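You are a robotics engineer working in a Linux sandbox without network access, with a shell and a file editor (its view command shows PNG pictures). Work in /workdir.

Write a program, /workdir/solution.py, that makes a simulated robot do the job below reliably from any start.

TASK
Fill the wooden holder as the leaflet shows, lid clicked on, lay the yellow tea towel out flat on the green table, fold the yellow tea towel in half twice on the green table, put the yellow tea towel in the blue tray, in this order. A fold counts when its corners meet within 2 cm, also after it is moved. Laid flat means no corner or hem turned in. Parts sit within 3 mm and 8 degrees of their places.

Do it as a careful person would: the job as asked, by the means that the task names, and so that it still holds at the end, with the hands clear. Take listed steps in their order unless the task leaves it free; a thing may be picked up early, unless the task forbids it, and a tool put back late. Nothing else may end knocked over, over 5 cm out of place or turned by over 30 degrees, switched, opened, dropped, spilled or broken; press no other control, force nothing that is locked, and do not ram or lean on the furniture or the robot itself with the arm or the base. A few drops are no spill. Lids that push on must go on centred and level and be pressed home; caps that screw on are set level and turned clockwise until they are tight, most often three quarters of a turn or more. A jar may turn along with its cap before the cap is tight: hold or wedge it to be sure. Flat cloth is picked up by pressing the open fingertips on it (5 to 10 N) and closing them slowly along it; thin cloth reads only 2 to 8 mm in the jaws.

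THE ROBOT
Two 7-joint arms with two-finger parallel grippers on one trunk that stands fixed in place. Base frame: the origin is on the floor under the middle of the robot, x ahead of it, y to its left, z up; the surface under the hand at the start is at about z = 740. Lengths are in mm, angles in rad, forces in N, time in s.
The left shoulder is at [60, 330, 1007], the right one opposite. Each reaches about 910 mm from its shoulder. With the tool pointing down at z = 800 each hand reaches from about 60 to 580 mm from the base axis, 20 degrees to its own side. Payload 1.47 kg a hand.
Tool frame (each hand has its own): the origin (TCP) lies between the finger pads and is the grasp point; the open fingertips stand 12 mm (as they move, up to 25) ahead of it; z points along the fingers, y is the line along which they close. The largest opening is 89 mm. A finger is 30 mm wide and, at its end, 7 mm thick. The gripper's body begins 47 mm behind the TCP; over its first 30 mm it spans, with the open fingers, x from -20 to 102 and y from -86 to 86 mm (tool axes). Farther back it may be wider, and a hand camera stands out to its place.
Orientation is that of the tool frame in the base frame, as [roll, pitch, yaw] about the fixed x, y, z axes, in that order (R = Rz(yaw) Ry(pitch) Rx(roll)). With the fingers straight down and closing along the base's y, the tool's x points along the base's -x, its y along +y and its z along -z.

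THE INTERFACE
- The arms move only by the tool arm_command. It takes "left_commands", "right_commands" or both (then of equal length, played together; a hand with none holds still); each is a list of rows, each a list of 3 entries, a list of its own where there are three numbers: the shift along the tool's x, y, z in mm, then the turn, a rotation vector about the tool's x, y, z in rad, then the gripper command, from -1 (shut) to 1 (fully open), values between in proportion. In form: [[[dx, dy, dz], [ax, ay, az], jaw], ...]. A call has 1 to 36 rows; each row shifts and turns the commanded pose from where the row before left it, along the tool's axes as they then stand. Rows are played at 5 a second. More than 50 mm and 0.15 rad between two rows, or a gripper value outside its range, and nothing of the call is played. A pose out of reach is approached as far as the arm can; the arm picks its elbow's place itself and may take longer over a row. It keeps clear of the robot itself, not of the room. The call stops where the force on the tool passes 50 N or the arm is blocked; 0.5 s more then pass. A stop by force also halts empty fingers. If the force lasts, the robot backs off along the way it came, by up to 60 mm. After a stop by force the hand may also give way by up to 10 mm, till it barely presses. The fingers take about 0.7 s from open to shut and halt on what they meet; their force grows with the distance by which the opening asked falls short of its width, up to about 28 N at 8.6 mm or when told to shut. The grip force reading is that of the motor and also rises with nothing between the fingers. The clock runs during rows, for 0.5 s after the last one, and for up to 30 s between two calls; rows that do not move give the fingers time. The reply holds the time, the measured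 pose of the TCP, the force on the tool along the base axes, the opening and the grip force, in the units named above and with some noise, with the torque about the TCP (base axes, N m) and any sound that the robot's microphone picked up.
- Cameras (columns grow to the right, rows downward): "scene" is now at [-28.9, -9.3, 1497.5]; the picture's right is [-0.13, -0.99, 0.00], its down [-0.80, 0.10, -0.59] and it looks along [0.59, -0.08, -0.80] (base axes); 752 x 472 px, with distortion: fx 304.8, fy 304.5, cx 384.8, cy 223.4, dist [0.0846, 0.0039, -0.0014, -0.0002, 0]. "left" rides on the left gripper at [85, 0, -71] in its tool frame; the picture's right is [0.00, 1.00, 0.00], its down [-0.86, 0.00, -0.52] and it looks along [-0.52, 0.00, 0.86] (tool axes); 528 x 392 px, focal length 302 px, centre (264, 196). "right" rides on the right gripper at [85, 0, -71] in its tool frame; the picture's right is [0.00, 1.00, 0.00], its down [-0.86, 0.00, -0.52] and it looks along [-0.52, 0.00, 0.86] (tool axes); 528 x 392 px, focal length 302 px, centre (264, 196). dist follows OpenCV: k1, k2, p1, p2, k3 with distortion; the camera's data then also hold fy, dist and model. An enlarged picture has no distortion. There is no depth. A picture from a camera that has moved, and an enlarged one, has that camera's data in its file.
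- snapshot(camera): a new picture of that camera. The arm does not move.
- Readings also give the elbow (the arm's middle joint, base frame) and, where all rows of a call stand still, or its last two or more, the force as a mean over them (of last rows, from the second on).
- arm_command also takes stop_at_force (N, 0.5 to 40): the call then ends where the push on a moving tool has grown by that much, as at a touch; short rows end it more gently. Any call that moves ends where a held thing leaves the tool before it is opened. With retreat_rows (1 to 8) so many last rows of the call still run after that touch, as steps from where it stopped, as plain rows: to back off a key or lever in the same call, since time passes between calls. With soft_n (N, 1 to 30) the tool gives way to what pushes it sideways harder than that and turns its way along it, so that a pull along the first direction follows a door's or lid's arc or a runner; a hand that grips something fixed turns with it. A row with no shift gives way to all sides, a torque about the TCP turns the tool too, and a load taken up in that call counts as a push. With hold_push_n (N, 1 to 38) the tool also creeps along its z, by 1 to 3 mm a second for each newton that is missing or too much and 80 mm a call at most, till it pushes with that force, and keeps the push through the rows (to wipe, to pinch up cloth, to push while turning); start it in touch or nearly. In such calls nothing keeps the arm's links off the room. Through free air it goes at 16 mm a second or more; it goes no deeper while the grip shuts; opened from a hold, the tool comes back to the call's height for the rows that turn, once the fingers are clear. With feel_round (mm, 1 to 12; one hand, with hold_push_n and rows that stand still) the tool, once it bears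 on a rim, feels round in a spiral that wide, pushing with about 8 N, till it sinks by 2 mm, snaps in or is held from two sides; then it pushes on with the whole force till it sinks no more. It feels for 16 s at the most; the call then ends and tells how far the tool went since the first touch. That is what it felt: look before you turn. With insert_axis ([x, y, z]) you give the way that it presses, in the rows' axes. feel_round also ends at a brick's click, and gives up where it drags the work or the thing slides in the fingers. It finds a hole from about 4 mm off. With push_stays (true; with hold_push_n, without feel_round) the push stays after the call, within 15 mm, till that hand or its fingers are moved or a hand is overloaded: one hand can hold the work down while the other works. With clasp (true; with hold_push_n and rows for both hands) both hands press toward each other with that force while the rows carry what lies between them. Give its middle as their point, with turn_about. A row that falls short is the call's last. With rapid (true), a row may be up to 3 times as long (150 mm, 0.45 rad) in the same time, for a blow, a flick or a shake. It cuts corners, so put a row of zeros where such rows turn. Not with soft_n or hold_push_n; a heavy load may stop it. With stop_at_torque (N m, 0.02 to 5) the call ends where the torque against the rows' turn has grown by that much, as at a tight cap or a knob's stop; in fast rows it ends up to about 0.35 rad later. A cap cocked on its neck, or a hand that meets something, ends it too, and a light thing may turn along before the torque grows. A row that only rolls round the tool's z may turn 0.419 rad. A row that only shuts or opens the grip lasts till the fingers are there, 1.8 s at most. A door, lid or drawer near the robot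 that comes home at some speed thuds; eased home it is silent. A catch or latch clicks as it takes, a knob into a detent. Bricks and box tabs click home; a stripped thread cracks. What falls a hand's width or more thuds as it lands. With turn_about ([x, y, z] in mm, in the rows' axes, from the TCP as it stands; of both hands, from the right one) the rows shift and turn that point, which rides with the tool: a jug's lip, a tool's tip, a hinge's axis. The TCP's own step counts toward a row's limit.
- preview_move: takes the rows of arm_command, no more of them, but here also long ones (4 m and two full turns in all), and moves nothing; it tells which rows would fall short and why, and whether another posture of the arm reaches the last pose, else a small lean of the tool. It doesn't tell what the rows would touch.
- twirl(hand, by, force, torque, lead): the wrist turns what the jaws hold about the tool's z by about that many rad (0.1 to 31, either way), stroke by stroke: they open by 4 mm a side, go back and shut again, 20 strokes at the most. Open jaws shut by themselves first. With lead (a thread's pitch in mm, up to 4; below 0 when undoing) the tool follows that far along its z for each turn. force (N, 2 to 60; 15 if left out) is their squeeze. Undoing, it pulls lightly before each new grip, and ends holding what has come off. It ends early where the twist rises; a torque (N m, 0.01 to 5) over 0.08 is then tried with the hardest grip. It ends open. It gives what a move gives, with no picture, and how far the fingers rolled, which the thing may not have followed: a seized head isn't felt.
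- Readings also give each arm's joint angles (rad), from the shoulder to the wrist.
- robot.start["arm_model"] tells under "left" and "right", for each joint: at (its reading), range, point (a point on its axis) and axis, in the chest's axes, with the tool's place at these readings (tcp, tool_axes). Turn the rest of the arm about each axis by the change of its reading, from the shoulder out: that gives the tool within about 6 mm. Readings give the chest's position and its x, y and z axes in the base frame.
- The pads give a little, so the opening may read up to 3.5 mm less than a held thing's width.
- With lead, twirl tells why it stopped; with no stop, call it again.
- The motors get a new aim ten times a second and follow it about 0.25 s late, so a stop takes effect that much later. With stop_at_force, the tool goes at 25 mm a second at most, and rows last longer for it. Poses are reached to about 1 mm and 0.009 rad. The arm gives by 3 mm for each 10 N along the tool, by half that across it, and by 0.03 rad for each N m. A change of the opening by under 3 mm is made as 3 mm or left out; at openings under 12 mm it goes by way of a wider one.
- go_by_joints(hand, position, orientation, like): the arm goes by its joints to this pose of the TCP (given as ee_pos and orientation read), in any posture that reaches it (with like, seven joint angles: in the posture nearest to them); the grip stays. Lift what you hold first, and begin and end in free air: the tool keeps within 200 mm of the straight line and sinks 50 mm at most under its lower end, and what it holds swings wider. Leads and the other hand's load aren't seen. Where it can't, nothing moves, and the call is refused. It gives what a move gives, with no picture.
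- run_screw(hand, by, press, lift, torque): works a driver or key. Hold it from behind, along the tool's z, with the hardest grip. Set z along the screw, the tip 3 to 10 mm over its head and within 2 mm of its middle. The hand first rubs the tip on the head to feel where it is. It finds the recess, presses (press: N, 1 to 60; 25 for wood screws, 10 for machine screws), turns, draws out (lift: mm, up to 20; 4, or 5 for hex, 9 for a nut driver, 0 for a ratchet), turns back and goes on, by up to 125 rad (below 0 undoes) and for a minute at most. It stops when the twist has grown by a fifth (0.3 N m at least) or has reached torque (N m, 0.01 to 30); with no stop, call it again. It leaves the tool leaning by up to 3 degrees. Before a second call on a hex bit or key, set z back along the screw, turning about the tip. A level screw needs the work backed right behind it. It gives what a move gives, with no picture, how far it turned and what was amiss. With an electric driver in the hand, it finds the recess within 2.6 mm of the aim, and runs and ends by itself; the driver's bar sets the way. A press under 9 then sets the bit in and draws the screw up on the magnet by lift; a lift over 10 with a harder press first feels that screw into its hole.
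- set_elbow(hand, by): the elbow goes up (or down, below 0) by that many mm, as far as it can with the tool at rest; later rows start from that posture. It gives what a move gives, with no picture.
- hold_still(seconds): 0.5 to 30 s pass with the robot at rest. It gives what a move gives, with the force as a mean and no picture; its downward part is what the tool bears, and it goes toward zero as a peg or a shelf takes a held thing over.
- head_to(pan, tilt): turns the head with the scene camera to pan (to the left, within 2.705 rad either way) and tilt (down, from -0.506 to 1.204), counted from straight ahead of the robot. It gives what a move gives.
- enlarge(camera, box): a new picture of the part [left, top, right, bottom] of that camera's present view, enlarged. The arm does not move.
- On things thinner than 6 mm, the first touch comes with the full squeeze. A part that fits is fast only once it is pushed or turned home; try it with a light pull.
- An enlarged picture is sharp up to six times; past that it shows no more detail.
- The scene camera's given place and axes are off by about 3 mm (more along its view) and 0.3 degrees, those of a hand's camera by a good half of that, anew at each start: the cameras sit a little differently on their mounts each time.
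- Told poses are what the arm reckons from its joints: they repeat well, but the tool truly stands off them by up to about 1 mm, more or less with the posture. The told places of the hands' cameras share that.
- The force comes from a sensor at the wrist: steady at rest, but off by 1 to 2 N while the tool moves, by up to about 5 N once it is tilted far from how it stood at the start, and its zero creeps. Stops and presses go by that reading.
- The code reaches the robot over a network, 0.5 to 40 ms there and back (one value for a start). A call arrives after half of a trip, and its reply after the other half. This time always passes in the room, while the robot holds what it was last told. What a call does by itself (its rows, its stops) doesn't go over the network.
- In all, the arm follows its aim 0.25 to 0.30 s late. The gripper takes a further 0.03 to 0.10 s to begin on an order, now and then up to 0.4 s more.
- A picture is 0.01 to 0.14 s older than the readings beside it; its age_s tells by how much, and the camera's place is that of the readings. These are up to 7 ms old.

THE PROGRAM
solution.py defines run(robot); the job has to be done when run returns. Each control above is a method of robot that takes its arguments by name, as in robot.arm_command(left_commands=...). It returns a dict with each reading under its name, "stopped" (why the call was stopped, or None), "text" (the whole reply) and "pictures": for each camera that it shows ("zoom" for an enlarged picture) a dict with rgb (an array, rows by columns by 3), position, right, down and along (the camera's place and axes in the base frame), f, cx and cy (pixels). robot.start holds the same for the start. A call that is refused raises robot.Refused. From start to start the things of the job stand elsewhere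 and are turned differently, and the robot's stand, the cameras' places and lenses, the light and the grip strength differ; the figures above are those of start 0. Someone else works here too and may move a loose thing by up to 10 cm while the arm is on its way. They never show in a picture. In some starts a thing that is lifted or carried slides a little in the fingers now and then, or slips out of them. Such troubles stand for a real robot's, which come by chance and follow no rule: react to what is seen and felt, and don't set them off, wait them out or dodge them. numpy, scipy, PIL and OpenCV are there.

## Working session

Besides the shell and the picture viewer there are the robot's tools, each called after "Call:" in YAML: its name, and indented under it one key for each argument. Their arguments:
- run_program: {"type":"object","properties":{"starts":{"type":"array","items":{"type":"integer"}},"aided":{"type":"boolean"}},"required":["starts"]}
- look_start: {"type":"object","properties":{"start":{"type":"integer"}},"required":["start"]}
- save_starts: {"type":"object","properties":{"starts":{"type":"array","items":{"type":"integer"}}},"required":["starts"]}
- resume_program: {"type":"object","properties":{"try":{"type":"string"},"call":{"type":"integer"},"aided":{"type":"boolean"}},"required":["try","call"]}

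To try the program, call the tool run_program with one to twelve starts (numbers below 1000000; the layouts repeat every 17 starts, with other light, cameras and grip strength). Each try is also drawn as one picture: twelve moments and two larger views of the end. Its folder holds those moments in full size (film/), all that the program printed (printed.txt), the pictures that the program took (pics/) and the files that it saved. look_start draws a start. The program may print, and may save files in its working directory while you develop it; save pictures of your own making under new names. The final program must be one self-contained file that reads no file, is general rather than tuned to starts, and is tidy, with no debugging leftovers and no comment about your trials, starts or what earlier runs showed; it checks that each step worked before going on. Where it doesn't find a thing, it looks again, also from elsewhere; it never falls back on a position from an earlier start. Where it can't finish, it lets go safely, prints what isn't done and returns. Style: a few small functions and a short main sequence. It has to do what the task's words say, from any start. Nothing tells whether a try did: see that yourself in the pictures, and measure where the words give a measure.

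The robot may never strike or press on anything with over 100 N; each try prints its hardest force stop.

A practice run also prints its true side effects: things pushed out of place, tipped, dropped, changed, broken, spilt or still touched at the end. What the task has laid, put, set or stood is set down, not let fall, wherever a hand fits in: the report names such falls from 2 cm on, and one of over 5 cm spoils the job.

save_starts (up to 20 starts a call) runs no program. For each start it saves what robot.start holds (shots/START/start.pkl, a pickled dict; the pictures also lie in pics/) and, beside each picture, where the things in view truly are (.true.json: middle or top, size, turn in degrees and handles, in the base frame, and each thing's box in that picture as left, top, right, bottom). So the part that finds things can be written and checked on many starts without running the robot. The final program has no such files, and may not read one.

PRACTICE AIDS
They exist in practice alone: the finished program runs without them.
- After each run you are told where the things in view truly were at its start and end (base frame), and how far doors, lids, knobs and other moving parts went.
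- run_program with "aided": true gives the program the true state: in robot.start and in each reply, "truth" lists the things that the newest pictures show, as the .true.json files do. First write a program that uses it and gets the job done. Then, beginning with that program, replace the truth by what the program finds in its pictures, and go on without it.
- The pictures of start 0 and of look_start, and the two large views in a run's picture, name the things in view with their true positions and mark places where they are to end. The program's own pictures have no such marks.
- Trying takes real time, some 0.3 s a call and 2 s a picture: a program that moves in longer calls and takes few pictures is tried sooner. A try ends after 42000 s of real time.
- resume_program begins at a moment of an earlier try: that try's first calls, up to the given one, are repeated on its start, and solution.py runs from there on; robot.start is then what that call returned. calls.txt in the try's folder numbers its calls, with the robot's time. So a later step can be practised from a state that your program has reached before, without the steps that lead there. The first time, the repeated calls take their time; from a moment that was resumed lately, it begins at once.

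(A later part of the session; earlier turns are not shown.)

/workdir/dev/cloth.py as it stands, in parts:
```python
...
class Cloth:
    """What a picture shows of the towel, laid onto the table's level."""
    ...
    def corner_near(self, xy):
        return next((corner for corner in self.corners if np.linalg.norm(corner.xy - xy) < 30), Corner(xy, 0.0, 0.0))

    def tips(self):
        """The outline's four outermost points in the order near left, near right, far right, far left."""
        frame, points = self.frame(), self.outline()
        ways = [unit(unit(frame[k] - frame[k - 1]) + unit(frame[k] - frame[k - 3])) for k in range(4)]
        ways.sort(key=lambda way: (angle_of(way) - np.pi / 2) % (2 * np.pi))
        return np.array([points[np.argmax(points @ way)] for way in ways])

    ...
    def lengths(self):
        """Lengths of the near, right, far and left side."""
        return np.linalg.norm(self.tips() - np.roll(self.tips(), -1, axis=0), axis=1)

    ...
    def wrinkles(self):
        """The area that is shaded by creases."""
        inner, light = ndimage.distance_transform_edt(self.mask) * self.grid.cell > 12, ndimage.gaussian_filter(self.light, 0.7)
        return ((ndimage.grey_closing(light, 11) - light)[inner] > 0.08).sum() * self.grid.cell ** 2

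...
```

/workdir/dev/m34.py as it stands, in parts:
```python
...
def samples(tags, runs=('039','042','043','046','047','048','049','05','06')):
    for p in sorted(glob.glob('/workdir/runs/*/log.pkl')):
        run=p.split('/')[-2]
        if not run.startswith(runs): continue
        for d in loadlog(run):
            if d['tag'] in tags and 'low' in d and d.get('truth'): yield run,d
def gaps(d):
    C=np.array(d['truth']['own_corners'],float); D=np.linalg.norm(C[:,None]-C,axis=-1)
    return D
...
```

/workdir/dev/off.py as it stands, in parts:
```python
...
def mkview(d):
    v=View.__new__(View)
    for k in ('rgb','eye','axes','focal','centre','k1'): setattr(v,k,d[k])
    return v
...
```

View /workdir/view/m.png

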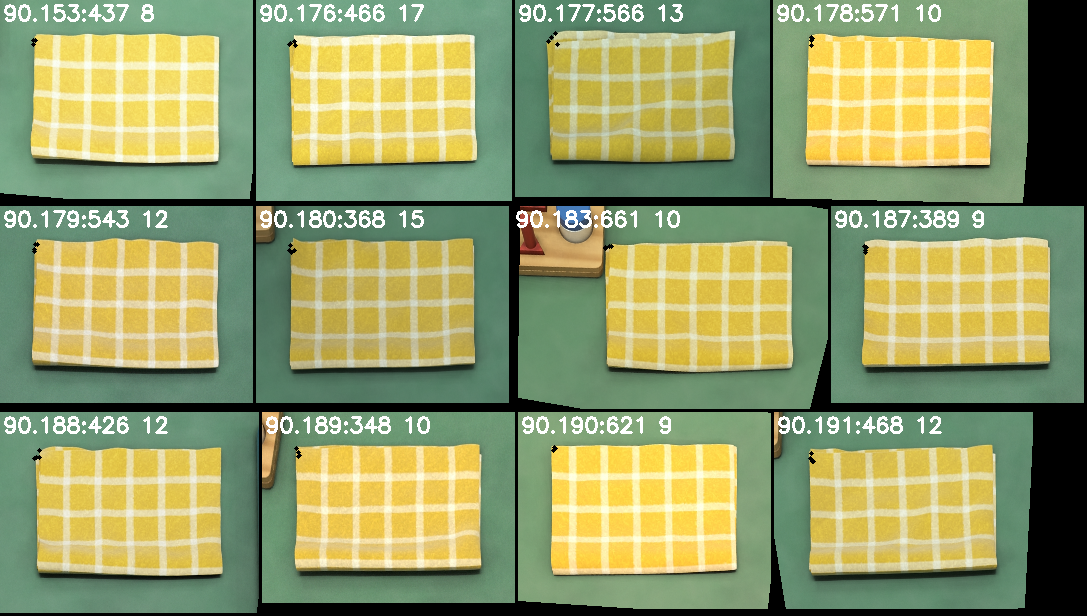

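```bash
cd /workdir/dev && cat > m57.py <<'E'
from m34 import *
rows=[]
for run,d in samples(['fold2'],('05','06','07','08','09')):
    v=mkview(d); c=Cloth(v,d['low'],d['high']); D=gaps(d)
    if not 30000<c.area<45000: continue
    cs=[c.corner_near(t) for t in c.tips()]
    q=[round(float(k.quality),2) for k in cs]
    q2=[round(float(1/(1+np.sum(k.faults[:4]**2))),2) if hasattr(k,'faults') else 0 for k in cs]
    sized=((205,138,205,138)<c.lengths()).all() and (c.lengths()<(238,165,238,165)).all()
    k=cs[int(np.argmin(q))]
    rows.append((min(q),min(q2),run,d['n'],round(D.max()),sized,c.lengths().round(),round(c.wrinkles()),q,getattr(k,'faults',np.zeros(5)).round(1)))
rows.sort(key=lambda r:r[0])
print(len(rows))
for r in rows:
    if r[0]<0.4 or r[4]>17 or not r[5] or r[7]>60: print(*r)
E
python3 m57.py
```

```text
62
0.05 0.05 071_start139 366 123 False [164. 147. 226. 187.] 1000 [0.05, 0.06, 0.62, 0.46] [ 1.9 -2.   3.   1.1  0.8]
0.05 0.06 071_start142 395 29 False [223. 159. 223. 177.] 461 [0.05, 0.49, 0.82, 0.65] [ 2.8 -1.9  2.1  1.1  0.4]
0.05 0.06 088_start168 455 26 True [225. 154. 224. 161.] 0 [0.54, 0.54, 0.8, 0.05] [ 3.  -2.1  1.9  0.5  0.5]
0.07 0.07 071_start147 518 39 False [214. 140. 227. 183.] 617 [0.07, 0.27, 0.59, 0.51] [ 2.7 -1.5  1.5  1.2  0.5]
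0.07 0.1 090_start183 661 10 True [228. 154. 233. 154.] 34 [0.68, 0.63, 0.64, 0.07] [ 1.1 -0.3  0.8  2.7  2.2]
0.09 0.09 079_start139 46 65 True [227. 149. 215. 163.] 1655 [0.42, 0.54, 0.09, 0.28] [ 0.9 -1.2  1.6  2.2  0. ]
0.12 0.12 071_start136 451 42 False [221. 147. 218. 187.] 478 [0.12, 0.53, 0.25, 0.78] [ 1.5 -1.5  1.2  1.3  0.1]
0.14 0.14 071_start141 666 35 False [215. 151. 219. 189.] 620 [0.14, 0.21, 0.28, 0.84] [ 1.8 -1.1  0.7  0.8  0.1]
0.14 0.14 085_start161 484 20 True [226. 144. 224. 160.] 0 [0.56, 0.62, 0.2, 0.14] [ 2.3 -0.4  0.8  0.2  0. ]
0.17 0.17 062_start104 96 12 False [227. 159. 218. 172.] 1673 [0.31, 0.17, 0.21, 0.58] [ 0.3 -0.2  1.3  1.7  0. ]
0.17 0.17 071_start141 446 40 False [214. 151. 218. 189.] 556 [0.17, 0.24, 0.33, 0.77] [ 1.5 -0.9  0.8  1.   0. ]
0.17 0.19 090_start177 566 13 True [224. 156. 217. 154.] 0 [0.54, 0.65, 0.25, 0.17] [1.9 0.1 0.8 0.3 0.8]
0.18 0.18 071_start139 581 13 False [225. 160. 223. 166.] 0 [0.18, 0.58, 0.79, 0.67] [1.7 0.7 0.9 0.5 0.1]
0.18 0.18 071_start144 560 34 False [213. 152. 221. 190.] 350 [0.18, 0.29, 0.21, 0.72] [ 1.8 -0.7  0.4  0.6  0. ]
0.18 0.18 074_start139 41 59 False [223. 152. 214. 181.] 830 [0.2, 0.32, 0.18, 0.42] [ 1.3 -1.   1.3  0.3  0. ]
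0.19 0.19 071_start132 659 36 False [217. 157. 218. 187.] 814 [0.19, 0.35, 0.45, 0.78] [ 1.7 -0.3  0.6  0.9  0.2]
0.19 0.26 085_start159 605 17 True [228. 153. 220. 155.] 0 [0.67, 0.56, 0.62, 0.19] [ 1.5 -0.3  0.6  0.2  1.2]
0.2 0.2 062_start104 75 11 False [226. 158. 223. 169.] 556 [0.31, 0.21, 0.2, 0.65] [ 0.5 -0.1  1.5  1.2  0. ]
0.21 0.21 056_start104 40 20 False [223. 158. 223. 176.] 278 [0.21, 0.41, 0.73, 0.47] [ 1.  -0.7  0.9  1.3  0. ]
0.24 0.24 069_start104 33 17 False [224. 159. 222. 173.] 111 [0.24, 0.65, 0.7, 0.57] [ 0.7 -0.3  0.7  1.4  0. ]
0.26 0.26 055_start104 37 16 False [230. 161. 224. 167.] 61 [0.26, 0.73, 0.71, 0.76] [ 1.  -0.1  0.5  1.2  0. ]
0.26 0.26 066_start104 33 13 False [227. 161. 223. 166.] 100 [0.26, 0.58, 0.7, 0.64] [ 0.5 -0.2  0.7  1.5  0. ]
0.27 0.27 054_start104 41 17 False [225. 159. 222. 173.] 177 [0.27, 0.59, 0.7, 0.5] [0.7 0.  0.6 1.4 0. ]
0.27 0.27 059_start104 31 13 False [226. 159. 224. 167.] 145 [0.27, 0.56, 0.75, 0.53] [ 0.7 -0.4  0.6  1.3  0. ]
0.29 0.29 063_start104 73 13 False [226. 161. 223. 168.] 159 [0.29, 0.41, 0.64, 0.57] [ 0.4 -0.4  0.6  1.4  0. ]
0.3 0.3 061_start104 33 13 True [231. 159. 223. 163.] 62 [0.3, 0.54, 0.7, 0.67] [ 0.5 -0.1  0.6  1.3  0. ]
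0.31 0.31 063_start104 93 13 False [227. 161. 223. 166.] 208 [0.31, 0.39, 0.71, 0.6] [ 0.3 -0.2  0.5  1.4  0. ]
0.32 0.32 058_start104 41 16 True [229. 159. 222. 163.] 177 [0.32, 0.57, 0.62, 0.55] [ 0.5 -0.1  0.6  1.2  0. ]
0.32 0.32 060_start104 33 11 False [227. 161. 222. 166.] 31 [0.32, 0.59, 0.73, 0.68] [ 0.3 -0.2  0.7  1.2  0. ]
0.32 0.32 064_start104 33 12 False [226. 160. 223. 167.] 56 [0.32, 0.51, 0.73, 0.69] [ 0.5 -0.2  0.7  1.2  0. ]
0.32 0.62 085_start149 459 8 True [228. 154. 226. 149.] 0 [0.68, 0.62, 0.67, 0.32] [ 0.2 -0.1  0.5  0.2  1.3]
0.32 0.32 090_start176 466 17 True [226. 153. 222. 160.] 0 [0.71, 0.74, 0.75, 0.32] [1.3 0.  0.5 0.2 0. ]
0.33 0.33 062_start104 33 12 False [224. 161. 223. 169.] 28 [0.33, 0.64, 0.72, 0.72] [ 0.5 -0.2  0.7  1.1  0. ]
0.33 0.33 062_start104 54 12 False [225. 161. 223. 169.] 34 [0.33, 0.67, 0.74, 0.71] [ 0.5 -0.3  0.7  1.1  0. ]
0.33 0.33 063_start104 33 11 False [225. 160. 222. 167.] 62 [0.33, 0.5, 0.71, 0.67] [ 0.5 -0.2  0.6  1.1  0. ]
0.34 0.34 052_start104 45 15 False [225. 163. 223. 169.] 0 [0.34, 0.75, 0.71, 0.8] [ 0.4 -0.   0.6  1.2  0. ]
0.34 0.34 063_start104 53 13 False [227. 160. 222. 166.] 162 [0.34, 0.45, 0.72, 0.58] [ 0.3 -0.1  0.6  1.2  0. ]
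0.36 0.36 085_start161 664 22 True [228. 154. 222. 153.] 194 [0.56, 0.69, 0.48, 0.36] [ 1.  -0.1  0.9  0.2  0. ]
0.37 0.37 059_start104 69 14 False [223. 159. 224. 166.] 89 [0.37, 0.66, 0.7, 0.53] [ 0.5 -0.1  0.4  1.1  0. ]
0.37 0.37 071_start143 436 18 True [222. 159. 222. 163.] 0 [0.37, 0.79, 0.79, 0.59] [1.1 0.1 0.5 0.5 0. ]
0.37 0.37 071_start147 776 22 False [224. 143. 224. 173.] 0 [0.37, 0.41, 0.56, 0.71] [ 0.6 -0.1  0.6  1.   0. ]
0.38 0.38 088_start165 742 12 True [227. 151. 228. 153.] 0 [0.61, 0.79, 0.71, 0.38] [1.  0.6 0.6 0.  0. ]
0.38 0.38 088_start169 549 21 True [226. 159. 224. 155.] 11 [0.38, 0.62, 0.64, 0.47] [0.7 0.3 0.9 0.5 0. ]
0.4 0.4 085_start151 473 28 True [227. 155. 225. 153.] 119 [0.62, 0.4, 0.48, 0.48] [0.5 0.3 1.  0.5 0. ]
```

```bash
cd /workdir/dev && python3 m53.py 090; cat base.py
```

```text
153 378 l len 455/457 aim-true  -2.2 mid-true -4.0 per 39.8 mat  1.1 aim-mat   0.7 in 27 uneven 0
153 381 r len 455/459 aim-true   2.3 mid-true  0.2 per 39.8 mat  1.6 aim-mat   0.5 in 22 uneven 3
176 407 l len 455/462 aim-true   2.3 mid-true -0.0 per 40.1 mat  0.9 aim-mat   1.4 in 26 uneven 1
176 410 r len 450/462 aim-true   6.2 mid-true  4.5 per 40.0 mat  0.4 aim-mat   1.3 in 19 uneven -4
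177 497 l len 453/461 aim-true   4.0 mid-true  1.8 per 40.2 mat  0.5 aim-mat   1.7 in 21 uneven -3
177 500 r len 450/459 aim-true   4.9 mid-true  3.3 per 40.1 mat  0.7 aim-mat   1.0 in 22 uneven 0
178 512 l len 456/457 aim-true   3.8 mid-true  1.3 per 40.0 mat  0.7 aim-mat   1.8 in 24 uneven -1
178 515 r len 454/457 aim-true  -0.3 mid-true -0.9 per 39.6 mat  0.2 aim-mat   0.4 in 20 uneven -1
179 484 l len 455/460 aim-true  -1.1 mid-true -2.8 per 40.0 mat  0.4 aim-mat   1.2 in 22 uneven -2
179 487 r len 454/463 aim-true  -0.5 mid-true -2.4 per 40.1 mat  1.9 aim-mat   0.0 in 19 uneven 2
180 309 l len 453/456 aim-true   1.0 mid-true -1.2 per 39.6 mat  0.9 aim-mat   1.3 in 26 uneven 1
180 312 r len 438/454 aim-true   8.3 mid-true  7.3 per 39.6 mat  1.1 aim-mat  -0.1 in 21 uneven -10
183 602 l len 456/457 aim-true   0.2 mid-true -1.7 per 39.8 mat  0.9 aim-mat   1.1 in 21 uneven 6
183 605 r len 454/458 aim-true  -2.1 mid-true -3.3 per 39.8 mat  1.1 aim-mat   0.1 in 25 uneven 3
187 330 l len 456/461 aim-true   0.1 mid-true -1.4 per 40.1 mat  1.0 aim-mat   0.5 in 23 uneven 2
187 333 r len 455/460 aim-true   3.3 mid-true  1.6 per 40.1 mat  1.2 aim-mat   0.5 in 23 uneven 2
188 369 l len 455/459 aim-true   1.1 mid-true -0.1 per 39.8 mat  1.0 aim-mat   0.2 in 24 uneven -1
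188 372 r len 453/460 aim-true   2.0 mid-true  0.2 per 40.0 mat  0.7 aim-mat   1.1 in 24 uneven 2
189 289 l len 455/455 aim-true   1.5 mid-true -0.8 per 39.5 mat  1.0 aim-mat   1.3 in 26 uneven 2
189 292 r len 456/458 aim-true  -3.1 mid-true -4.4 per 39.8 mat  1.4 aim-mat  -0.0 in 27 uneven -2
190 562 l len 456/459 aim-true   0.8 mid-true -0.5 per 39.8 mat  0.7 aim-mat   0.6 in 23 uneven 0
190 565 r len 454/462 aim-true  -2.1 mid-true -4.8 per 40.3 mat  1.5 aim-mat   1.3 in 23 uneven 3
191 409 l len 450/456 aim-true   2.3 mid-true  1.0 per 39.5 mat  1.7 aim-mat  -0.4 in 23 uneven -2
191 412 r len 455/457 aim-true  -0.6 mid-true -1.8 per 39.8 mat  1.0 aim-mat   0.2 in 19 uneven 1
from dataclasses import dataclass
from itertools import permutations, product

import cv2
import numpy as np
from scipy import ndimage
from scipy.optimize import least_squares
from scipy.spatial.transform import Rotation

TABLE = 740.0
SHOULDER = {"left": np.array([60.0, 330.0]), "right": np.array([60.0, -330.0])}
SIDE = {"left": 1, "right": -1}
OTHER = {"left": "right", "right": "left"}
FULL_GAP = 89.0


def finger_reach(gap):
    """How far the fingertips stand ahead of the TCP at this opening."""
    return np.interp(gap, [0, 15, 30, 50, 70, 89], [24.5, 25.2, 24.8, 22.9, 18.6, 12.3])


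class Trouble(Exception):
    """A step cannot be finished."""


# ---------------------------------------------------------------- geometry

def unit(v):
    return np.asarray(v, float) / (np.linalg.norm(v) + 1e-9)


def heading(angle):
    return np.array([np.cos(angle), np.sin(angle)])


def angle_of(v):
    return np.arctan2(v[1], v[0])


def wrap(angle, period=2 * np.pi):
    return (angle + period / 2) % period - period / 2


def turned(points, angle):
    c, s = np.cos(angle), np.sin(angle)
    return np.asarray(points, float) @ np.array([[c, s], [-s, c]])


def at_height(points, z):
    points = np.asarray(points, float)
    return np.concatenate([points, np.broadcast_to(z, points.shape[:-1])[..., None]], -1)


def pose(xy, z, turn, lean=(0, 0)):
    """A hand pose: place, heading of the camera's side, and the fingers' lean from straight down."""
    return np.array([xy[0], xy[1], z, turn, lean[0], lean[1]], float)


def frame(p):
    return (Rotation.from_rotvec([p[5], -p[4], 0]) * Rotation.from_euler("z", p[3])).as_matrix()


def pose_of(place, axes, near_turn):
    lean = -unit(axes[:2, 2]) * np.arccos(np.clip(axes[2, 2], -1, 1))
    turn = angle_of(Rotation.from_rotvec([-lean[1], lean[0], 0]).apply(axes[:, 0]))
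    return pose(place, place[2], near_turn + wrap(turn - near_turn), lean)


def tool_axes(p):
    return frame(p) * [1, -1, -1]


def placed(p, points):
    return p[:3] + np.asarray(points, float) @ frame(p).T


def carried(p, old, new):
    """Where pose p comes to be when something fixed to it goes from pose old to pose new."""
    change = frame(new) @ frame(old).T
    return pose_of(new[:3] + change @ (p - old)[:3], change @ frame(p), p[3] + new[3] - old[3])


def raised(p, by):
    return p + [0, 0, by, 0, 0, 0]


def bearing(hand, xy):
    """The heading at which the wrist is in the middle of its range."""
    return angle_of(np.asarray(xy[:2]) - SHOULDER[hand])


def in_reach(hand, p, spare=15):
    """Whether the wrist is near enough to the shoulder at this pose."""
    fingers = tool_axes(p)[:, 2]
    flange = p[:3] - 247 * fingers - at_height(SHOULDER[hand], 1007)
    along = flange @ fingers
    return np.hypot(along, np.linalg.norm(flange - along * fingers) - 76) < 645 - spare


def upright(hand, xy, z, turn=None, lean=(0, 0)):
    """A pose in reach, with the fingers as near to upright, or to the given lean, as may be."""
    outward = bearing(hand, xy)
    turn = outward if turn is None else outward + wrap(turn - outward)
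    for stoop in np.arange(0, 1.0, 0.025):
        p = pose(xy, z, turn, lean + stoop * heading(outward))
        if in_reach(hand, p):
            break
    return p


def tips_at(p, place, gap):
    """The pose p shifted so that the fingertips are at the place."""
    return p + np.r_[place - placed(p, [0, 0, -finger_reach(gap)]), 0, 0, 0]


# ---------------------------------------------------------------- cameras

class View:
    """A picture with its camera."""

    def __init__(self, picture):
        self.rgb = picture["rgb"]
        self.eye = np.array(picture["position"], float)
        axes = np.array([picture["right"], picture["down"], picture["along"]], float)
        self.axes = Rotation.from_matrix(axes).as_matrix()
        self.focal = np.array([picture["f"], picture.get("fy", picture["f"])])
        self.centre = np.array([picture["cx"], picture["cy"]]) - 0.5
        self.k1 = picture["dist"][0] if "dist" in picture else 0.0

    def pixels(self, points):
        local = (np.asarray(points, float) - self.eye) @ self.axes.T
        flat = local[..., :2] / np.maximum(local[..., 2:], 1.0)
        return self.centre + self.focal * flat * (1 + self.k1 * (flat ** 2).sum(-1, keepdims=True))

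    def on_plane(self, pixels, z):
        flat = (np.asarray(pixels, float) - self.centre) / self.focal
        flat = flat / (1 + self.k1 * (flat ** 2).sum(-1, keepdims=True))
        rays = at_height(flat, 1.0) @ self.axes
        return self.eye[:2] + rays[..., :2] * (z - self.eye[2]) / rays[..., 2:]


# ---------------------------------------------------------------- the robot

class Rig:
    """The robot, moved by absolute poses and finger gaps."""

    def __init__(self, robot):
        self.robot = robot
        self.state = robot.start
        self.gap = {hand: FULL_GAP if self.width(hand) > 80 else 0.0 for hand in SIDE}
        self.sounds, self.parked = [], set()
        self.scene_error = np.zeros(3)

    def width(self, hand):
        return self.state[hand + "_grip_width"]

    def force(self, hand):
        return np.array(self.state[hand + "_contact_force"])

    def pose(self, hand):
        place = self.state[hand + "_ee_pos"]
        axes = Rotation.from_euler("xyz", self.state[hand + "_orientation"]).as_matrix()
        wrist = bearing(hand, place) + SIDE[hand] * self.state[hand + "_joint angles"][6]
        return pose_of(place, axes * [1, -1, -1], wrist)

    def rows(self, hand, path):
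        """The commands for a list of (pose, gap)."""
        last, rows = self.pose(hand), []
        for p, gap in path:
            axes = tool_axes(last)
            turn = Rotation.from_matrix(axes.T @ tool_axes(p)).as_rotvec()
            jaw = float(np.clip(2 * gap / FULL_GAP - 1, -1, 1))
            rows.append([((p - last)[:3] @ axes).round(4).tolist(), turn.round(6).tolist(), jaw])
            last = p
        return rows

    def can_reach(self, hand, poses, gap):
        rows = self.rows(hand, [(p, gap) for p in poses])
        return "fall short" not in self.robot.preview_move(**{hand + "_commands": rows})["text"]

    def play(self, paths, **options):
        """Plays lists of (pose, gap), one entry a row; tells whether the robot stopped early."""
        rows = {hand: self.rows(hand, path) for hand, path in paths.items()}
        for first in range(0, max(map(len, rows.values())), 36):
            commands = {hand + "_commands": rows[hand][first:first + 36] for hand in rows}
            self.state = self.robot.arm_command(**commands, **options)
            self.parked -= set(paths)
            self.sounds += [line for line in self.state["text"].splitlines() if line.startswith("heard")]
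            self.gap.update({hand: paths[hand][first:first + 36][-1][1] for hand in paths})
            astray = max(np.linalg.norm((self.pose(hand) - paths[hand][first:first + 36][-1][0])[:3]) for hand in paths)
            if astray > 20 and not self.state["stopped"] and "hold_push_n" not in options:
                note("ASTRAY", astray, {h: self.pose(h) - paths[h][first:first + 36][-1][0] for h in paths}, [l[:200] for l in self.state["text"].splitlines() if "reach" in l])
            if self.state["stopped"] or astray > 25:
                return True
        return False

    def move(self, goals, gap=None, step=45.0, rest=0, **options):
        """Takes each hand in goals through its pose or list of poses, all hands in step."""
        legs = {hand: np.vstack([self.pose(hand), goal]) for hand, goal in goals.items()}
        paths = {hand: [] for hand in goals}
        for spans in zip(*(np.diff(leg, axis=0) for leg in legs.values())):
            count = max(max(np.linalg.norm(s[:3]) / step, (abs(s[3]) + np.linalg.norm(s[4:])) / 0.14) for s in spans)
            count = max(1, int(np.ceil(count)))
            for (hand, path), span in zip(paths.items(), spans):
                start = path[-1] if path else legs[hand][0]
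                path += [start + span * k / count for k in range(1, count + 1)]
        return self.play({hand: [(p, self.gap[hand] if gap is None else gap) for p in path + path[-1:] * rest]
                          for hand, path in paths.items()}, **options)

    def rise(self, hand, z=TABLE + 130):
        now = self.pose(hand)
        if now[2] < z - 5:
            self.move({hand: upright(hand, now, z, now[3])})

    def look(self, hand, xy, height):
        """The hand camera's view from above a place, with the fingers open."""
        self.rise(hand)
        self.move({hand: upright(hand, xy, TABLE + height)}, gap=FULL_GAP, rest=1)
        return self.view(hand)

    def park(self, hand):
        """Takes an empty hand out of the head's view of the table."""
        if hand in self.parked:
            return
        self.rise(hand)
        goal = pose((270, 540 * SIDE[hand]), 1020, 0.8 * SIDE[hand])
        for _ in range(2):
            try:
                self.state = self.robot.go_by_joints(
                    hand=hand, position=goal[:3].tolist(), like=[-0.8, -0.6, 0, 2.5, 0, 1.25, 0],
                    orientation=Rotation.from_matrix(tool_axes(goal)).as_euler("xyz").tolist())
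                break
            except self.robot.Refused:
                note("PARK refused")
                self.move({hand: [upright(hand, (400, 330 * SIDE[hand]), 1000), goal]})
        self.parked.add(hand)

    def clear_hands(self):
        """Parks the hands. The farther one goes first, since its arm may be passing over the other."""
        for hand in sorted(SIDE, key=lambda hand: -self.pose(hand)[0]):
            self.park(hand)

    def corrected(self, camera, picture):
        view = View(picture)
        view.eye -= self.scene_error * (camera == "scene")
        return view

    def view(self, camera):
        return self.corrected(camera, self.robot.snapshot(camera=camera)["pictures"][camera])

    def seek(self, find, name):
        """The head's view and what find makes of it. While that is None, the head turns and looks again."""
        pan, tilt = self.robot.start["head pan, tilt"]
        for aside, down in [(0.4, 0), (-0.4, 0), (0, 0.2), (0, 0), (0, 0)]:
            view = self.view("scene")
            if (found := find(view)) is not None:
                return view, found
            self.state = self.robot.head_to(pan=pan + aside, tilt=min(tilt + down, 1.2))
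        raise Trouble(f"the {name} is nowhere to be seen")

    def close_view(self, camera, whole, points):
        """An enlarged picture that just holds the points; whole is a present view of that camera."""
        pixels = whole.pixels(points).reshape(-1, 2)
        size = np.array(whole.rgb.shape[1::-1])
        half = size / 2 * np.clip((np.ptp(pixels, axis=0) / size).max(), 1 / 6, 1)
        middle = np.clip((pixels.min(0) + pixels.max(0)) / 2, half, size - half)
        box = [int(round(v)) for v in (*(middle - half), *(middle + half))]
        return self.corrected(camera, self.robot.enlarge(camera=camera, box=box)["pictures"]["zoom"])
```

```bash
cd /workdir/dev && cat fit.py parts.py
```

```text
# ---------------------------------------------------------------- fitting shapes to pictures

def circle(radius, count=40):
    return radius * heading(np.arange(count) * 2 * np.pi / count).T


def box(length, width):
    return np.array([[1, 1], [-1, 1], [-1, -1], [1, -1]]) * [length / 2, width / 2]


def prism(outline, low, high):
    return np.vstack([at_height(outline, low), at_height(outline, high)])


def along_sides(corners, spacing):
    """Points along a closed polygon, and the direction of the side at each."""
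    points, ways = [], []
    for a, b in zip(corners, np.roll(corners, -1, axis=0)):
        count = max(1, int(np.linalg.norm(b - a) / spacing))
        points += [a + (b - a) * (k + 0.5) / count for k in range(count)]
        ways += [unit(b - a)] * count
    return np.array(points), np.array(ways)


def covered(view, points, solids, margin):
    """Which points lie, in the picture, within margin pixels of one of the convex solids."""
    hulls = [cv2.convexHull(view.pixels(solid).astype(np.float32)) for solid in solids]
    return np.array([any(cv2.pointPolygonTest(hull, (float(u), float(v)), True) > -margin for hull in hulls)
                     for u, v in view.pixels(points)], bool)


def silhouette(view, p, solids):
    """Points and directions along the outline of convex solids at pose p, in their own frame."""
    points, ways = [], []
    for k, solid in enumerate(solids):
        order = cv2.convexHull(view.pixels(placed(p, solid)).astype(np.float32), clockwise=True, returnPoints=False)
        on, way = along_sides(solid[order[:, 0]], 1.5)
        free = ~covered(view, placed(p, on), [placed(p, other) for other in solids[:k] + solids[k + 1:]], 3)
        points.append(on[free])
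        ways.append(way[free])
    return np.vstack(points), np.vstack(ways)


def sample(image, pixels):
    """The image at the pixels; NaN outside of it."""
    pixels = np.asarray(pixels, np.float32)
    flat = pixels.reshape(-1, pixels.shape[-2], 2)
    values = cv2.remap(np.float32(image), flat[..., 0], flat[..., 1], cv2.INTER_LINEAR, borderValue=(np.nan,) * 4)
    return values.reshape(pixels.shape[:-1] + image.shape[2:])


def find_edges(view, image, points, ways, reach):
    """Near each point, the pixel where the image drops most from the left of the way to its right."""
    pixels = view.pixels(points)
    tangent = view.pixels(points + ways * 0.1) - pixels
    normal = tangent[:, ::-1] * [-1, 1] / (np.linalg.norm(tangent, axis=1, keepdims=True) + 1e-9)
    span = reach * view.focal[0] / np.linalg.norm(points.mean(0) - view.eye) + 1.5
    offsets = np.arange(-span - 1, span + 1.01, 0.25)
    profile = sample(image, pixels[:, None] + offsets[:, None] * normal[:, None])
    drop = np.nan_to_num(profile[:, :-8] - profile[:, 8:])
    best = (drop * (1 - 0.4 * (offsets[4:-4] / span) ** 2)).argmax(1)
    around = np.clip(best[:, None] + np.arange(-6, 7), 0, drop.shape[1] - 1)
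    peak = np.take_along_axis(drop, around, 1)
    weight = np.maximum(peak - 0.6 * peak[:, 6:7], 0) + 1e-9
    shift = (weight * offsets[4:-4][around]).sum(1) / weight.sum(1)
    return pixels + shift[:, None] * normal, normal, peak[:, 6], np.isfinite(profile).all(1)


def fit_pose(view, edges, guess, leeway, blinds=(), reaches=(5, 3, 1.5, 0.8), slack=0.2):
    """Shifts a model till its edges lie on the picture's; gives its pose and the share of edges that agree.

    edges(p) lists (image, points, directions); leeway is how far each of the six numbers may be off.
    """
    p, free = guess.copy(), np.array(leeway) > 0
    scale = view.focal[0] / np.linalg.norm(guess[:3] - view.eye)
    for reach in reaches:
        found = []
        for image, points, ways in edges(p):
            pixels, normals, strength, inside = find_edges(view, image, placed(p, points), ways @ frame(p).T, reach)
            seen = inside & ~covered(view, placed(p, points), blinds, 0)
            found.append(np.column_stack([points, pixels, normals, strength])[seen])
        found = np.vstack(found)
        clear = found[found[:, 7] > 4]
        if len(clear) < 12:
            return guess, 0.0

        def misses(values):
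            p[free] = values
            return ((view.pixels(placed(p, clear[:, :3])) - clear[:, 3:5]) * clear[:, 5:7]).sum(1) / scale

        def cost(values):
            soft = misses(values) / (0.2 * reach)
            soft = np.sign(soft) * np.sqrt(np.log1p(soft ** 2))
            return np.concatenate([soft, (values - guess[free]) / np.array(leeway)[free]])

        off = misses(least_squares(cost, p[free], x_scale=np.array(leeway)[free], max_nfev=15).x)
    return p, (abs(off) < slack + 0.4 / scale).sum() / len(found)


def channel(view, weights):
    return cv2.GaussianBlur(view.rgb.astype(np.float32) @ np.float32(weights), (0, 0), 0.8)


# ---------------------------------------------------------------- maps of the table

TABLE_TINT = np.float32([-0.32, -0.21])
TABLE_THICKNESS = 35.0


def tints(view):
    """Each pixel's red and blue against its green, on a log scale, with the camera's colour cast taken out."""
    logs = np.log(cv2.GaussianBlur(view.rgb.astype(np.float32), (0, 0), 0.7) + 6)
    tint = logs[..., [0, 2]] - logs[..., [1]]
    table = (abs(tint - TABLE_TINT) < 0.16).all(-1)
    if table.mean() > 0.05:
        tint += TABLE_TINT - np.median(tint[table], axis=0)
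    return tint[..., 0], tint[..., 1]


def colours(view):
    """Masks of the picture by kind of colour."""
    red, blue = tints(view)
    return {"green": (red < -0.14) & (blue < 0.05), "red": red > 0.55, "blue": (red < -0.15) & (blue > 0.15),
            "warm": (red > 0) & (red < 0.5) & (blue < -0.22), "reddish": red > 0.05,
            "pink": (red > 0.17) & (blue > -0.25), "pale": (red > -0.14) & (red < 0.2) & (blue > -0.25),
            "yellow": (red > -0.05) & (red < 0.45) & (blue + red < -0.33)}


class Map:
    """A grid over the table: rows run along x, columns along y."""

    def __init__(self, low, high, cell):
        self.low, self.cell = np.array(low, float), cell
        self.shape = tuple(np.ceil((np.array(high) - self.low) / cell).astype(int))
        self.xy = self.low + cell * np.indices(self.shape).transpose(1, 2, 0)

    def layer(self, view, image, z):
        """The image laid onto the level z; 0 where the picture does not reach."""
        return np.nan_to_num(sample(image, view.pixels(at_height(self.xy, z))))

    def value(self, layer, points):
        cells = (np.asarray(points) - self.low) / self.cell
        return ndimage.map_coordinates(np.float32(layer), np.moveaxis(cells, -1, 0), order=1, mode="nearest")

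    def filled(self, outline):
        cells = (cv2.convexHull(np.float32(outline))[:, 0] - self.low) / self.cell
        return cv2.fillConvexPoly(np.zeros(self.shape, np.uint8), np.int32(cells[:, ::-1].round()), 1) > 0

    def mean_in(self, layer, inside, radius):
        """At each cell, the mean of the layer over the offsets for which inside(offsets) holds."""
        n = int(radius / self.cell) + 1
        kernel = np.float32(inside(self.cell * (np.indices((2 * n + 1,) * 2).transpose(1, 2, 0) - n)))
        return cv2.filter2D(layer, -1, kernel / kernel.sum(), borderType=cv2.BORDER_CONSTANT)

    def ring_mean(self, layer, inner, outer):
        return self.mean_in(layer, lambda d: (np.hypot(*d.T).T >= inner) & (np.hypot(*d.T).T <= outer), outer)

    def peaks(self, score, least, apart):
        """Places of the local maxima, best first."""
        places, score = [], score.copy()
        while score.max() > least:
            places.append(self.xy[np.unravel_index(score.argmax(), self.shape)])
            score[np.linalg.norm(self.xy - places[-1], axis=-1) < apart] = least
        return places


def largest_patch(mask):
    labels, count = ndimage.label(mask)
    return labels == 1 + np.bincount(labels.ravel(), minlength=2)[1:].argmax() if count else mask


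def find_table(view):
    """The lowest and the highest corner of the green table top."""
    grid = Map((150, -950), (1350, 850), 3)
    green = largest_patch(ndimage.binary_opening(grid.layer(view, colours(view)["green"], TABLE) > 0.5, iterations=3))
    top = grid.xy[green]
    if len(top) < 20000:
        return None
    fronts = grid.xy[green.argmax(0), 0, 0][green.any(0)]
    near = top[top[:, 0] < np.median(fronts) + 250]
    apron = TABLE_THICKNESS * (np.median(fronts) - view.eye[0]) / (view.eye[2] - TABLE + TABLE_THICKNESS)
    return (np.array([np.percentile(fronts, 30) + apron + 5, np.percentile(near[:, 1], 0.3)]),
            np.array([np.percentile(top[:, 0], 99.5), np.percentile(near[:, 1], 99.7)]))


# ---------------------------------------------------------------- the holder and its parts

@dataclass(frozen=True, eq=False)
class Part:
    name: str
    kind: str
    width: float    # where it is gripped
    height: float
    tips: float     # how far above its underside the fingertips hold it
    seat: tuple     # its underside's place in the holder's frame
    depth: float    # how far it sinks into or over its seat
    foot: np.ndarray = None
    sides: int = 0  # turns that look alike; 0 if it is round


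HOLDER = (241.4, 101.2, 18.0)
RINGS = [Part(name + " ring", "ring", 58 - 9 * k, 16, 9 if k else 5, (-78, 0, 18 + 10 * k), 10)
         for k, name in enumerate(["large", "medium", "small", "tiny"])]
STAMPS = [Part(name + " stamp", "stamp", 14, 50, 27, seat, 8, foot, sides) for name, seat, foot, sides in [
    ("round", (-18, -25, 10), circle(12), 0), ("square", (-18, 25, 10), box(22, 22), 4),
    ("triangular", (34, -27, 10), turned(circle(17, 3), np.pi / 2), 3), ("oblong", (34, 25, 10), box(32, 16), 2)]]
POT = Part("dye pot", "pot", 40, 30, 14, (87, 0, 10), 8, circle(20))
CONE = np.vstack([prism(circle(27), 18, 28), at_height(circle(14), 58)]) + RINGS[0].seat * np.array([1, 1, 0])
LID = Part("lid", "lid", 40, 13, 3, (87, 0, 34), 6)


def solids_of(part):
    if part.kind == "stamp":
        return [prism(part.foot, 0, 12.6), np.vstack([prism(circle(7), 12.6, 48), at_height(circle(5), 50)])]
    if part.kind == "pot":
        return [prism(circle(20), 0, 23.3), prism(circle(16), 23.3, 30)]
    return [np.vstack([prism(circle(part.width / 2), 0, part.height - 1),
                       at_height(circle(part.width / 2 - (part.kind == "lid")), part.height)])]


def rim(outline, z):
    return along_sides(at_height(outline, z), 2)


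def is_lying(p):
    return np.linalg.norm(p[4:]) > 1.2


def part_edges(view, part):
    """The edges that fit_pose lays on a picture of this part."""
    if part.kind == "ring":
        bright, grey, radius = channel(view, [0, 0, 1]), 80 * tints(view)[0], part.width / 2
        top = [(bright, *rim(circle(radius), 16)), (bright, *rim(circle(radius - 1.6)[::-1], 16))]
        return lambda p: [(grey, *silhouette(view, p, solids_of(part)))] if is_lying(p) else top
    if part.kind == "pot":
        red, bright = channel(view, [1, -1, 0]), channel(view, [0, 0, 1])
        return lambda p: [(red, *rim(circle(13.5), 30)), (bright, *silhouette(view, p, solids_of(part)))]
    tint = channel(view, [0, -1, 1] if part.kind == "lid" else [1, -1.6, 0])
    return lambda p: [(tint, *silhouette(view, p, solids_of(part)))]


def holder_edges(view, filled):
    """The board's outline and the rims of the holes that are still empty."""
    tint, bright, holes = 80 * tints(view)[0], channel(view, [1, 0, 0]), []
    for part in STAMPS + [POT]:
        if part not in filled:
            points, ways = rim(part.foot[::-1] + part.seat[:2], HOLDER[2])
            holes.append((bright, points + np.cross([0, 0, 1], ways), ways))

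    def edges(p):
        points, ways = silhouette(view, p, [prism(box(*HOLDER[:2]), 2, HOLDER[2])])
        straight = (abs(points[:, :2]) < np.array(HOLDER[:2]) / 2 - 10).any(1)
        straight &= ~covered(view, placed(p, points), [placed(p, CONE)], 3)
        return [(tint, points[straight], ways[straight])] + holes

    return edges


def spot_parts(view, grid, part):
    """Places on the table where the picture suggests a part of this kind, best first."""
    colour = colours(view)
    if part.kind == "stamp":
        stem = np.mean([grid.layer(view, colour["red"], TABLE + z) for z in range(3, 50, 5)], axis=0)
        above = grid.layer(view, colour["red"], TABLE + 50)
        return grid.peaks(grid.ring_mean(stem, 0, 6) - 0.3 * grid.ring_mean(above, 9, 12), 0.68, 20)
    z, radius = TABLE + part.height, part.width / 2
    if part.kind == "ring":
        bright = grid.layer(view, view.rgb.min(2), z)
        ridge = np.clip(ndimage.white_tophat(bright, 5) / 20, 0, 1)
        score = grid.ring_mean(ridge, radius - 2, radius + 0.3) - grid.ring_mean(ridge, radius - 7, radius - 4)
        return grid.peaks(score * grid.ring_mean(grid.layer(view, colour["green"], z), 0, radius - 4), 0.3, 20)
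    if part.kind == "pot":
        red, pale = grid.layer(view, colour["pink"], z), grid.layer(view, colour["pale"], z)
        return grid.peaks(grid.ring_mean(red, 0, 12) * grid.ring_mean(pale, 14.5, 17), 0.4, 20)
    blue, green = grid.layer(view, colour["blue"], z), grid.layer(view, colour["green"], z)
    return grid.peaks(grid.ring_mean(blue, 0, 18) * grid.ring_mean(green, 26, 32), 0.35, 30)


def fit_loose(view, part, xy):
    """Pose of the part if it stands near xy, and how well the picture agrees."""
    guess = pose(xy, TABLE, 0)
    if part.kind == "stamp":
        tint, red = channel(view, [1, -1.6, 0]), colours(view)["reddish"]
        knob = [np.vstack([prism(circle(7), 30, 48), at_height(circle(5), 50)])]
        guess = fit_pose(view, lambda p: [(tint, *silhouette(view, p, knob))], guess, [3, 3, 0, 0, 0, 0])[0]

        def overlap(p):
            mask = np.zeros(red.shape, np.uint8)
            cv2.fillConvexPoly(mask, cv2.convexHull(np.int32(view.pixels(placed(p, solids_of(part)[0])))), 1)
            return red[mask > 0].sum()

        turns = np.arange(0, 2 * np.pi / part.sides, 0.1) if part.sides else [0]
        guess = max((pose(guess, TABLE, turn) for turn in turns), key=overlap)
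    slack = 0.6 if part.kind == "ring" else 0.2  # blur widens a thin, bright rim
    return fit_pose(view, part_edges(view, part), guess, [3, 3, 1.5, 0.2 * bool(part.sides), 0, 0], slack=slack)


def is_upturned(view, lid):
    """Whether the lid at this pose shows its hollow side, with the dark wall inside its rim."""
    rings = np.array([placed(lid, at_height(circle(radius), LID.height)) for radius in np.arange(10, 17.6, 0.5)])
    note("upturned?", np.ptp(np.log(sample(channel(view, [0, 0, 1]), view.pixels(rings)) + 1), axis=0).mean())
    return np.ptp(np.log(sample(channel(view, [0, 0, 1]), view.pixels(rings)) + 1), axis=0).mean() > 0.27


def stencil(view, part, p):
    """The pixels where the part shows its colour at this pose."""
    shape = np.zeros(view.rgb.shape[:2], np.uint8)
    if part.kind == "ring" and not is_lying(p):
        top = at_height(circle(part.width / 2 - 0.8), part.height)
        return cv2.polylines(shape, [np.int32(view.pixels(placed(p, top)).round())], True, 1, 2)
    for solid in solids_of(part):
        cv2.fillConvexPoly(shape, cv2.convexHull(np.int32(view.pixels(placed(p, solid)).round())), 1)
    return shape


def fit_fallen(view, part, xy, reach, holder, others, lying):
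    """Pose of a part that stands, leans or else lies within reach of xy, and how well the picture agrees."""
    colour, spread = colours(view), np.ones((9, 9), np.uint8)
    ridge = np.clip(ndimage.white_tophat(view.rgb.min(2), 5) / 20, 0, 1) * (1 - 0.5 * colour["warm"])
    pale = colour["pale"] & (view.rgb.max(2) > 60)
    sign = np.float32({"ring": pale if lying else ridge, "stamp": colour["red"], "lid": colour["blue"],
                       "pot": pale | colour["pink"]}[part.kind])
    for other, p in others:
        sign[cv2.dilate(stencil(view, other, p), spread[:7, :7]) > 0] = 0
    cells = np.indices(sign.shape)[::-1].transpose(1, 2, 0)
    near = np.linalg.norm(view.on_plane(cells, TABLE + 20) - xy, axis=-1) < reach
    board = holder[:2] + turned(box(*HOLDER[:2]), holder[3])

    def best_place(tilt, way, z, around):
        p = pose(around, 0, way, tilt * heading(way))
        points = np.vstack(solids_of(part)) @ frame(p).T
        foot = points[points[:, 2] < points[:, 2].min() + 1].mean(0)
        p[2] = TABLE + z - foot[2]
        on_board = np.zeros(sign.shape, np.uint8)
        cv2.fillConvexPoly(on_board, np.int32(view.pixels(at_height(board - foot[:2], p[2]))), 1)
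        shape = cv2.getRectSubPix(stencil(view, part, p), (161, 161), view.pixels(p[:3]).round().tolist())
        band = cv2.dilate(shape, spread) - shape
        score = cv2.filter2D(sign, -1, shape / (shape.sum() + 1) - band / (band.sum() + 1)) * (near & (on_board == (z > 0)))
        p[:2] = view.on_plane(np.unravel_index(score.argmax(), score.shape)[::-1], p[2])
        return score.max(), p

    def merit(fit):
        shape = stencil(view, part, fit[0])
        return fit[1] * (sign * shape).sum() / (shape.sum() + 1) * (1 - 0.2 * np.linalg.norm(fit[0][4:]))

    lies = product([np.pi / 2] if lying else [0, 0.2, 0.4, 0.6, 0.9], np.arange(0, 6.2, np.pi / (6 + 6 * lying)), [0, 18, 40])
    guesses = [best_place(*lie, best_place(*lie, xy)[1]) for lie in lies if lie[0] or not lie[1]]
    edges, leeway = part_edges(view, part), [5, 5, 8, 0.5 * bool(part.sides), 0.2, 0.2]
    fits = [fit_pose(view, edges, p, leeway, (), (3, 2, 1.5, 0.8)) for _, p in sorted(guesses, key=lambda g: -g[0])[:12]]
    return max(((p, share * (p[2] > TABLE - 15)) for p, share in fits), key=merit)


def spot_holder(view, grid, filled):
    """The holder's pose from a picture that shows all of it, or None."""
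    colour = colours(view)
    green = grid.layer(view, colour["green"], TABLE + 14)
    wood = grid.layer(view, (colour["warm"] | colour["red"]) & ~colour["yellow"], TABLE + 14)
    turns = np.radians(np.arange(0, 180, 5))

    def beyond(offsets, turn):
        return (abs(turned(offsets, -turn)) - np.array(HOLDER[:2]) / 2).max(-1)

    scores = np.array([grid.mean_in(wood - green, lambda d: beyond(d, turn) < 0, 135)
                       + grid.mean_in(green - wood, lambda d: abs(beyond(d, turn) - 10) < 6, 155) for turn in turns])
    for xy in grid.peaks(scores.max(0), 0.7, 60)[:3]:
        turn = turns[np.argmax([grid.value(score, [xy])[0] for score in scores])]
        guess = fit_pose(view, holder_edges(view, STAMPS + [POT]), pose(xy, TABLE, turn), [5, 5, 0, 0.1, 0, 0],
                         reaches=(12, 8, 5))[0]
        fits = [fit_pose(view, holder_edges(view, filled), guess + [0, 0, 0, flip, 0, 0], [5, 5, 3, 0.1, 0, 0])
                for flip in (0, np.pi)]
        p, share = max(fits, key=lambda fit: fit[1])
        if share > 0.5 and abs(p[2] - TABLE) < 20:
            return p
    return None
```

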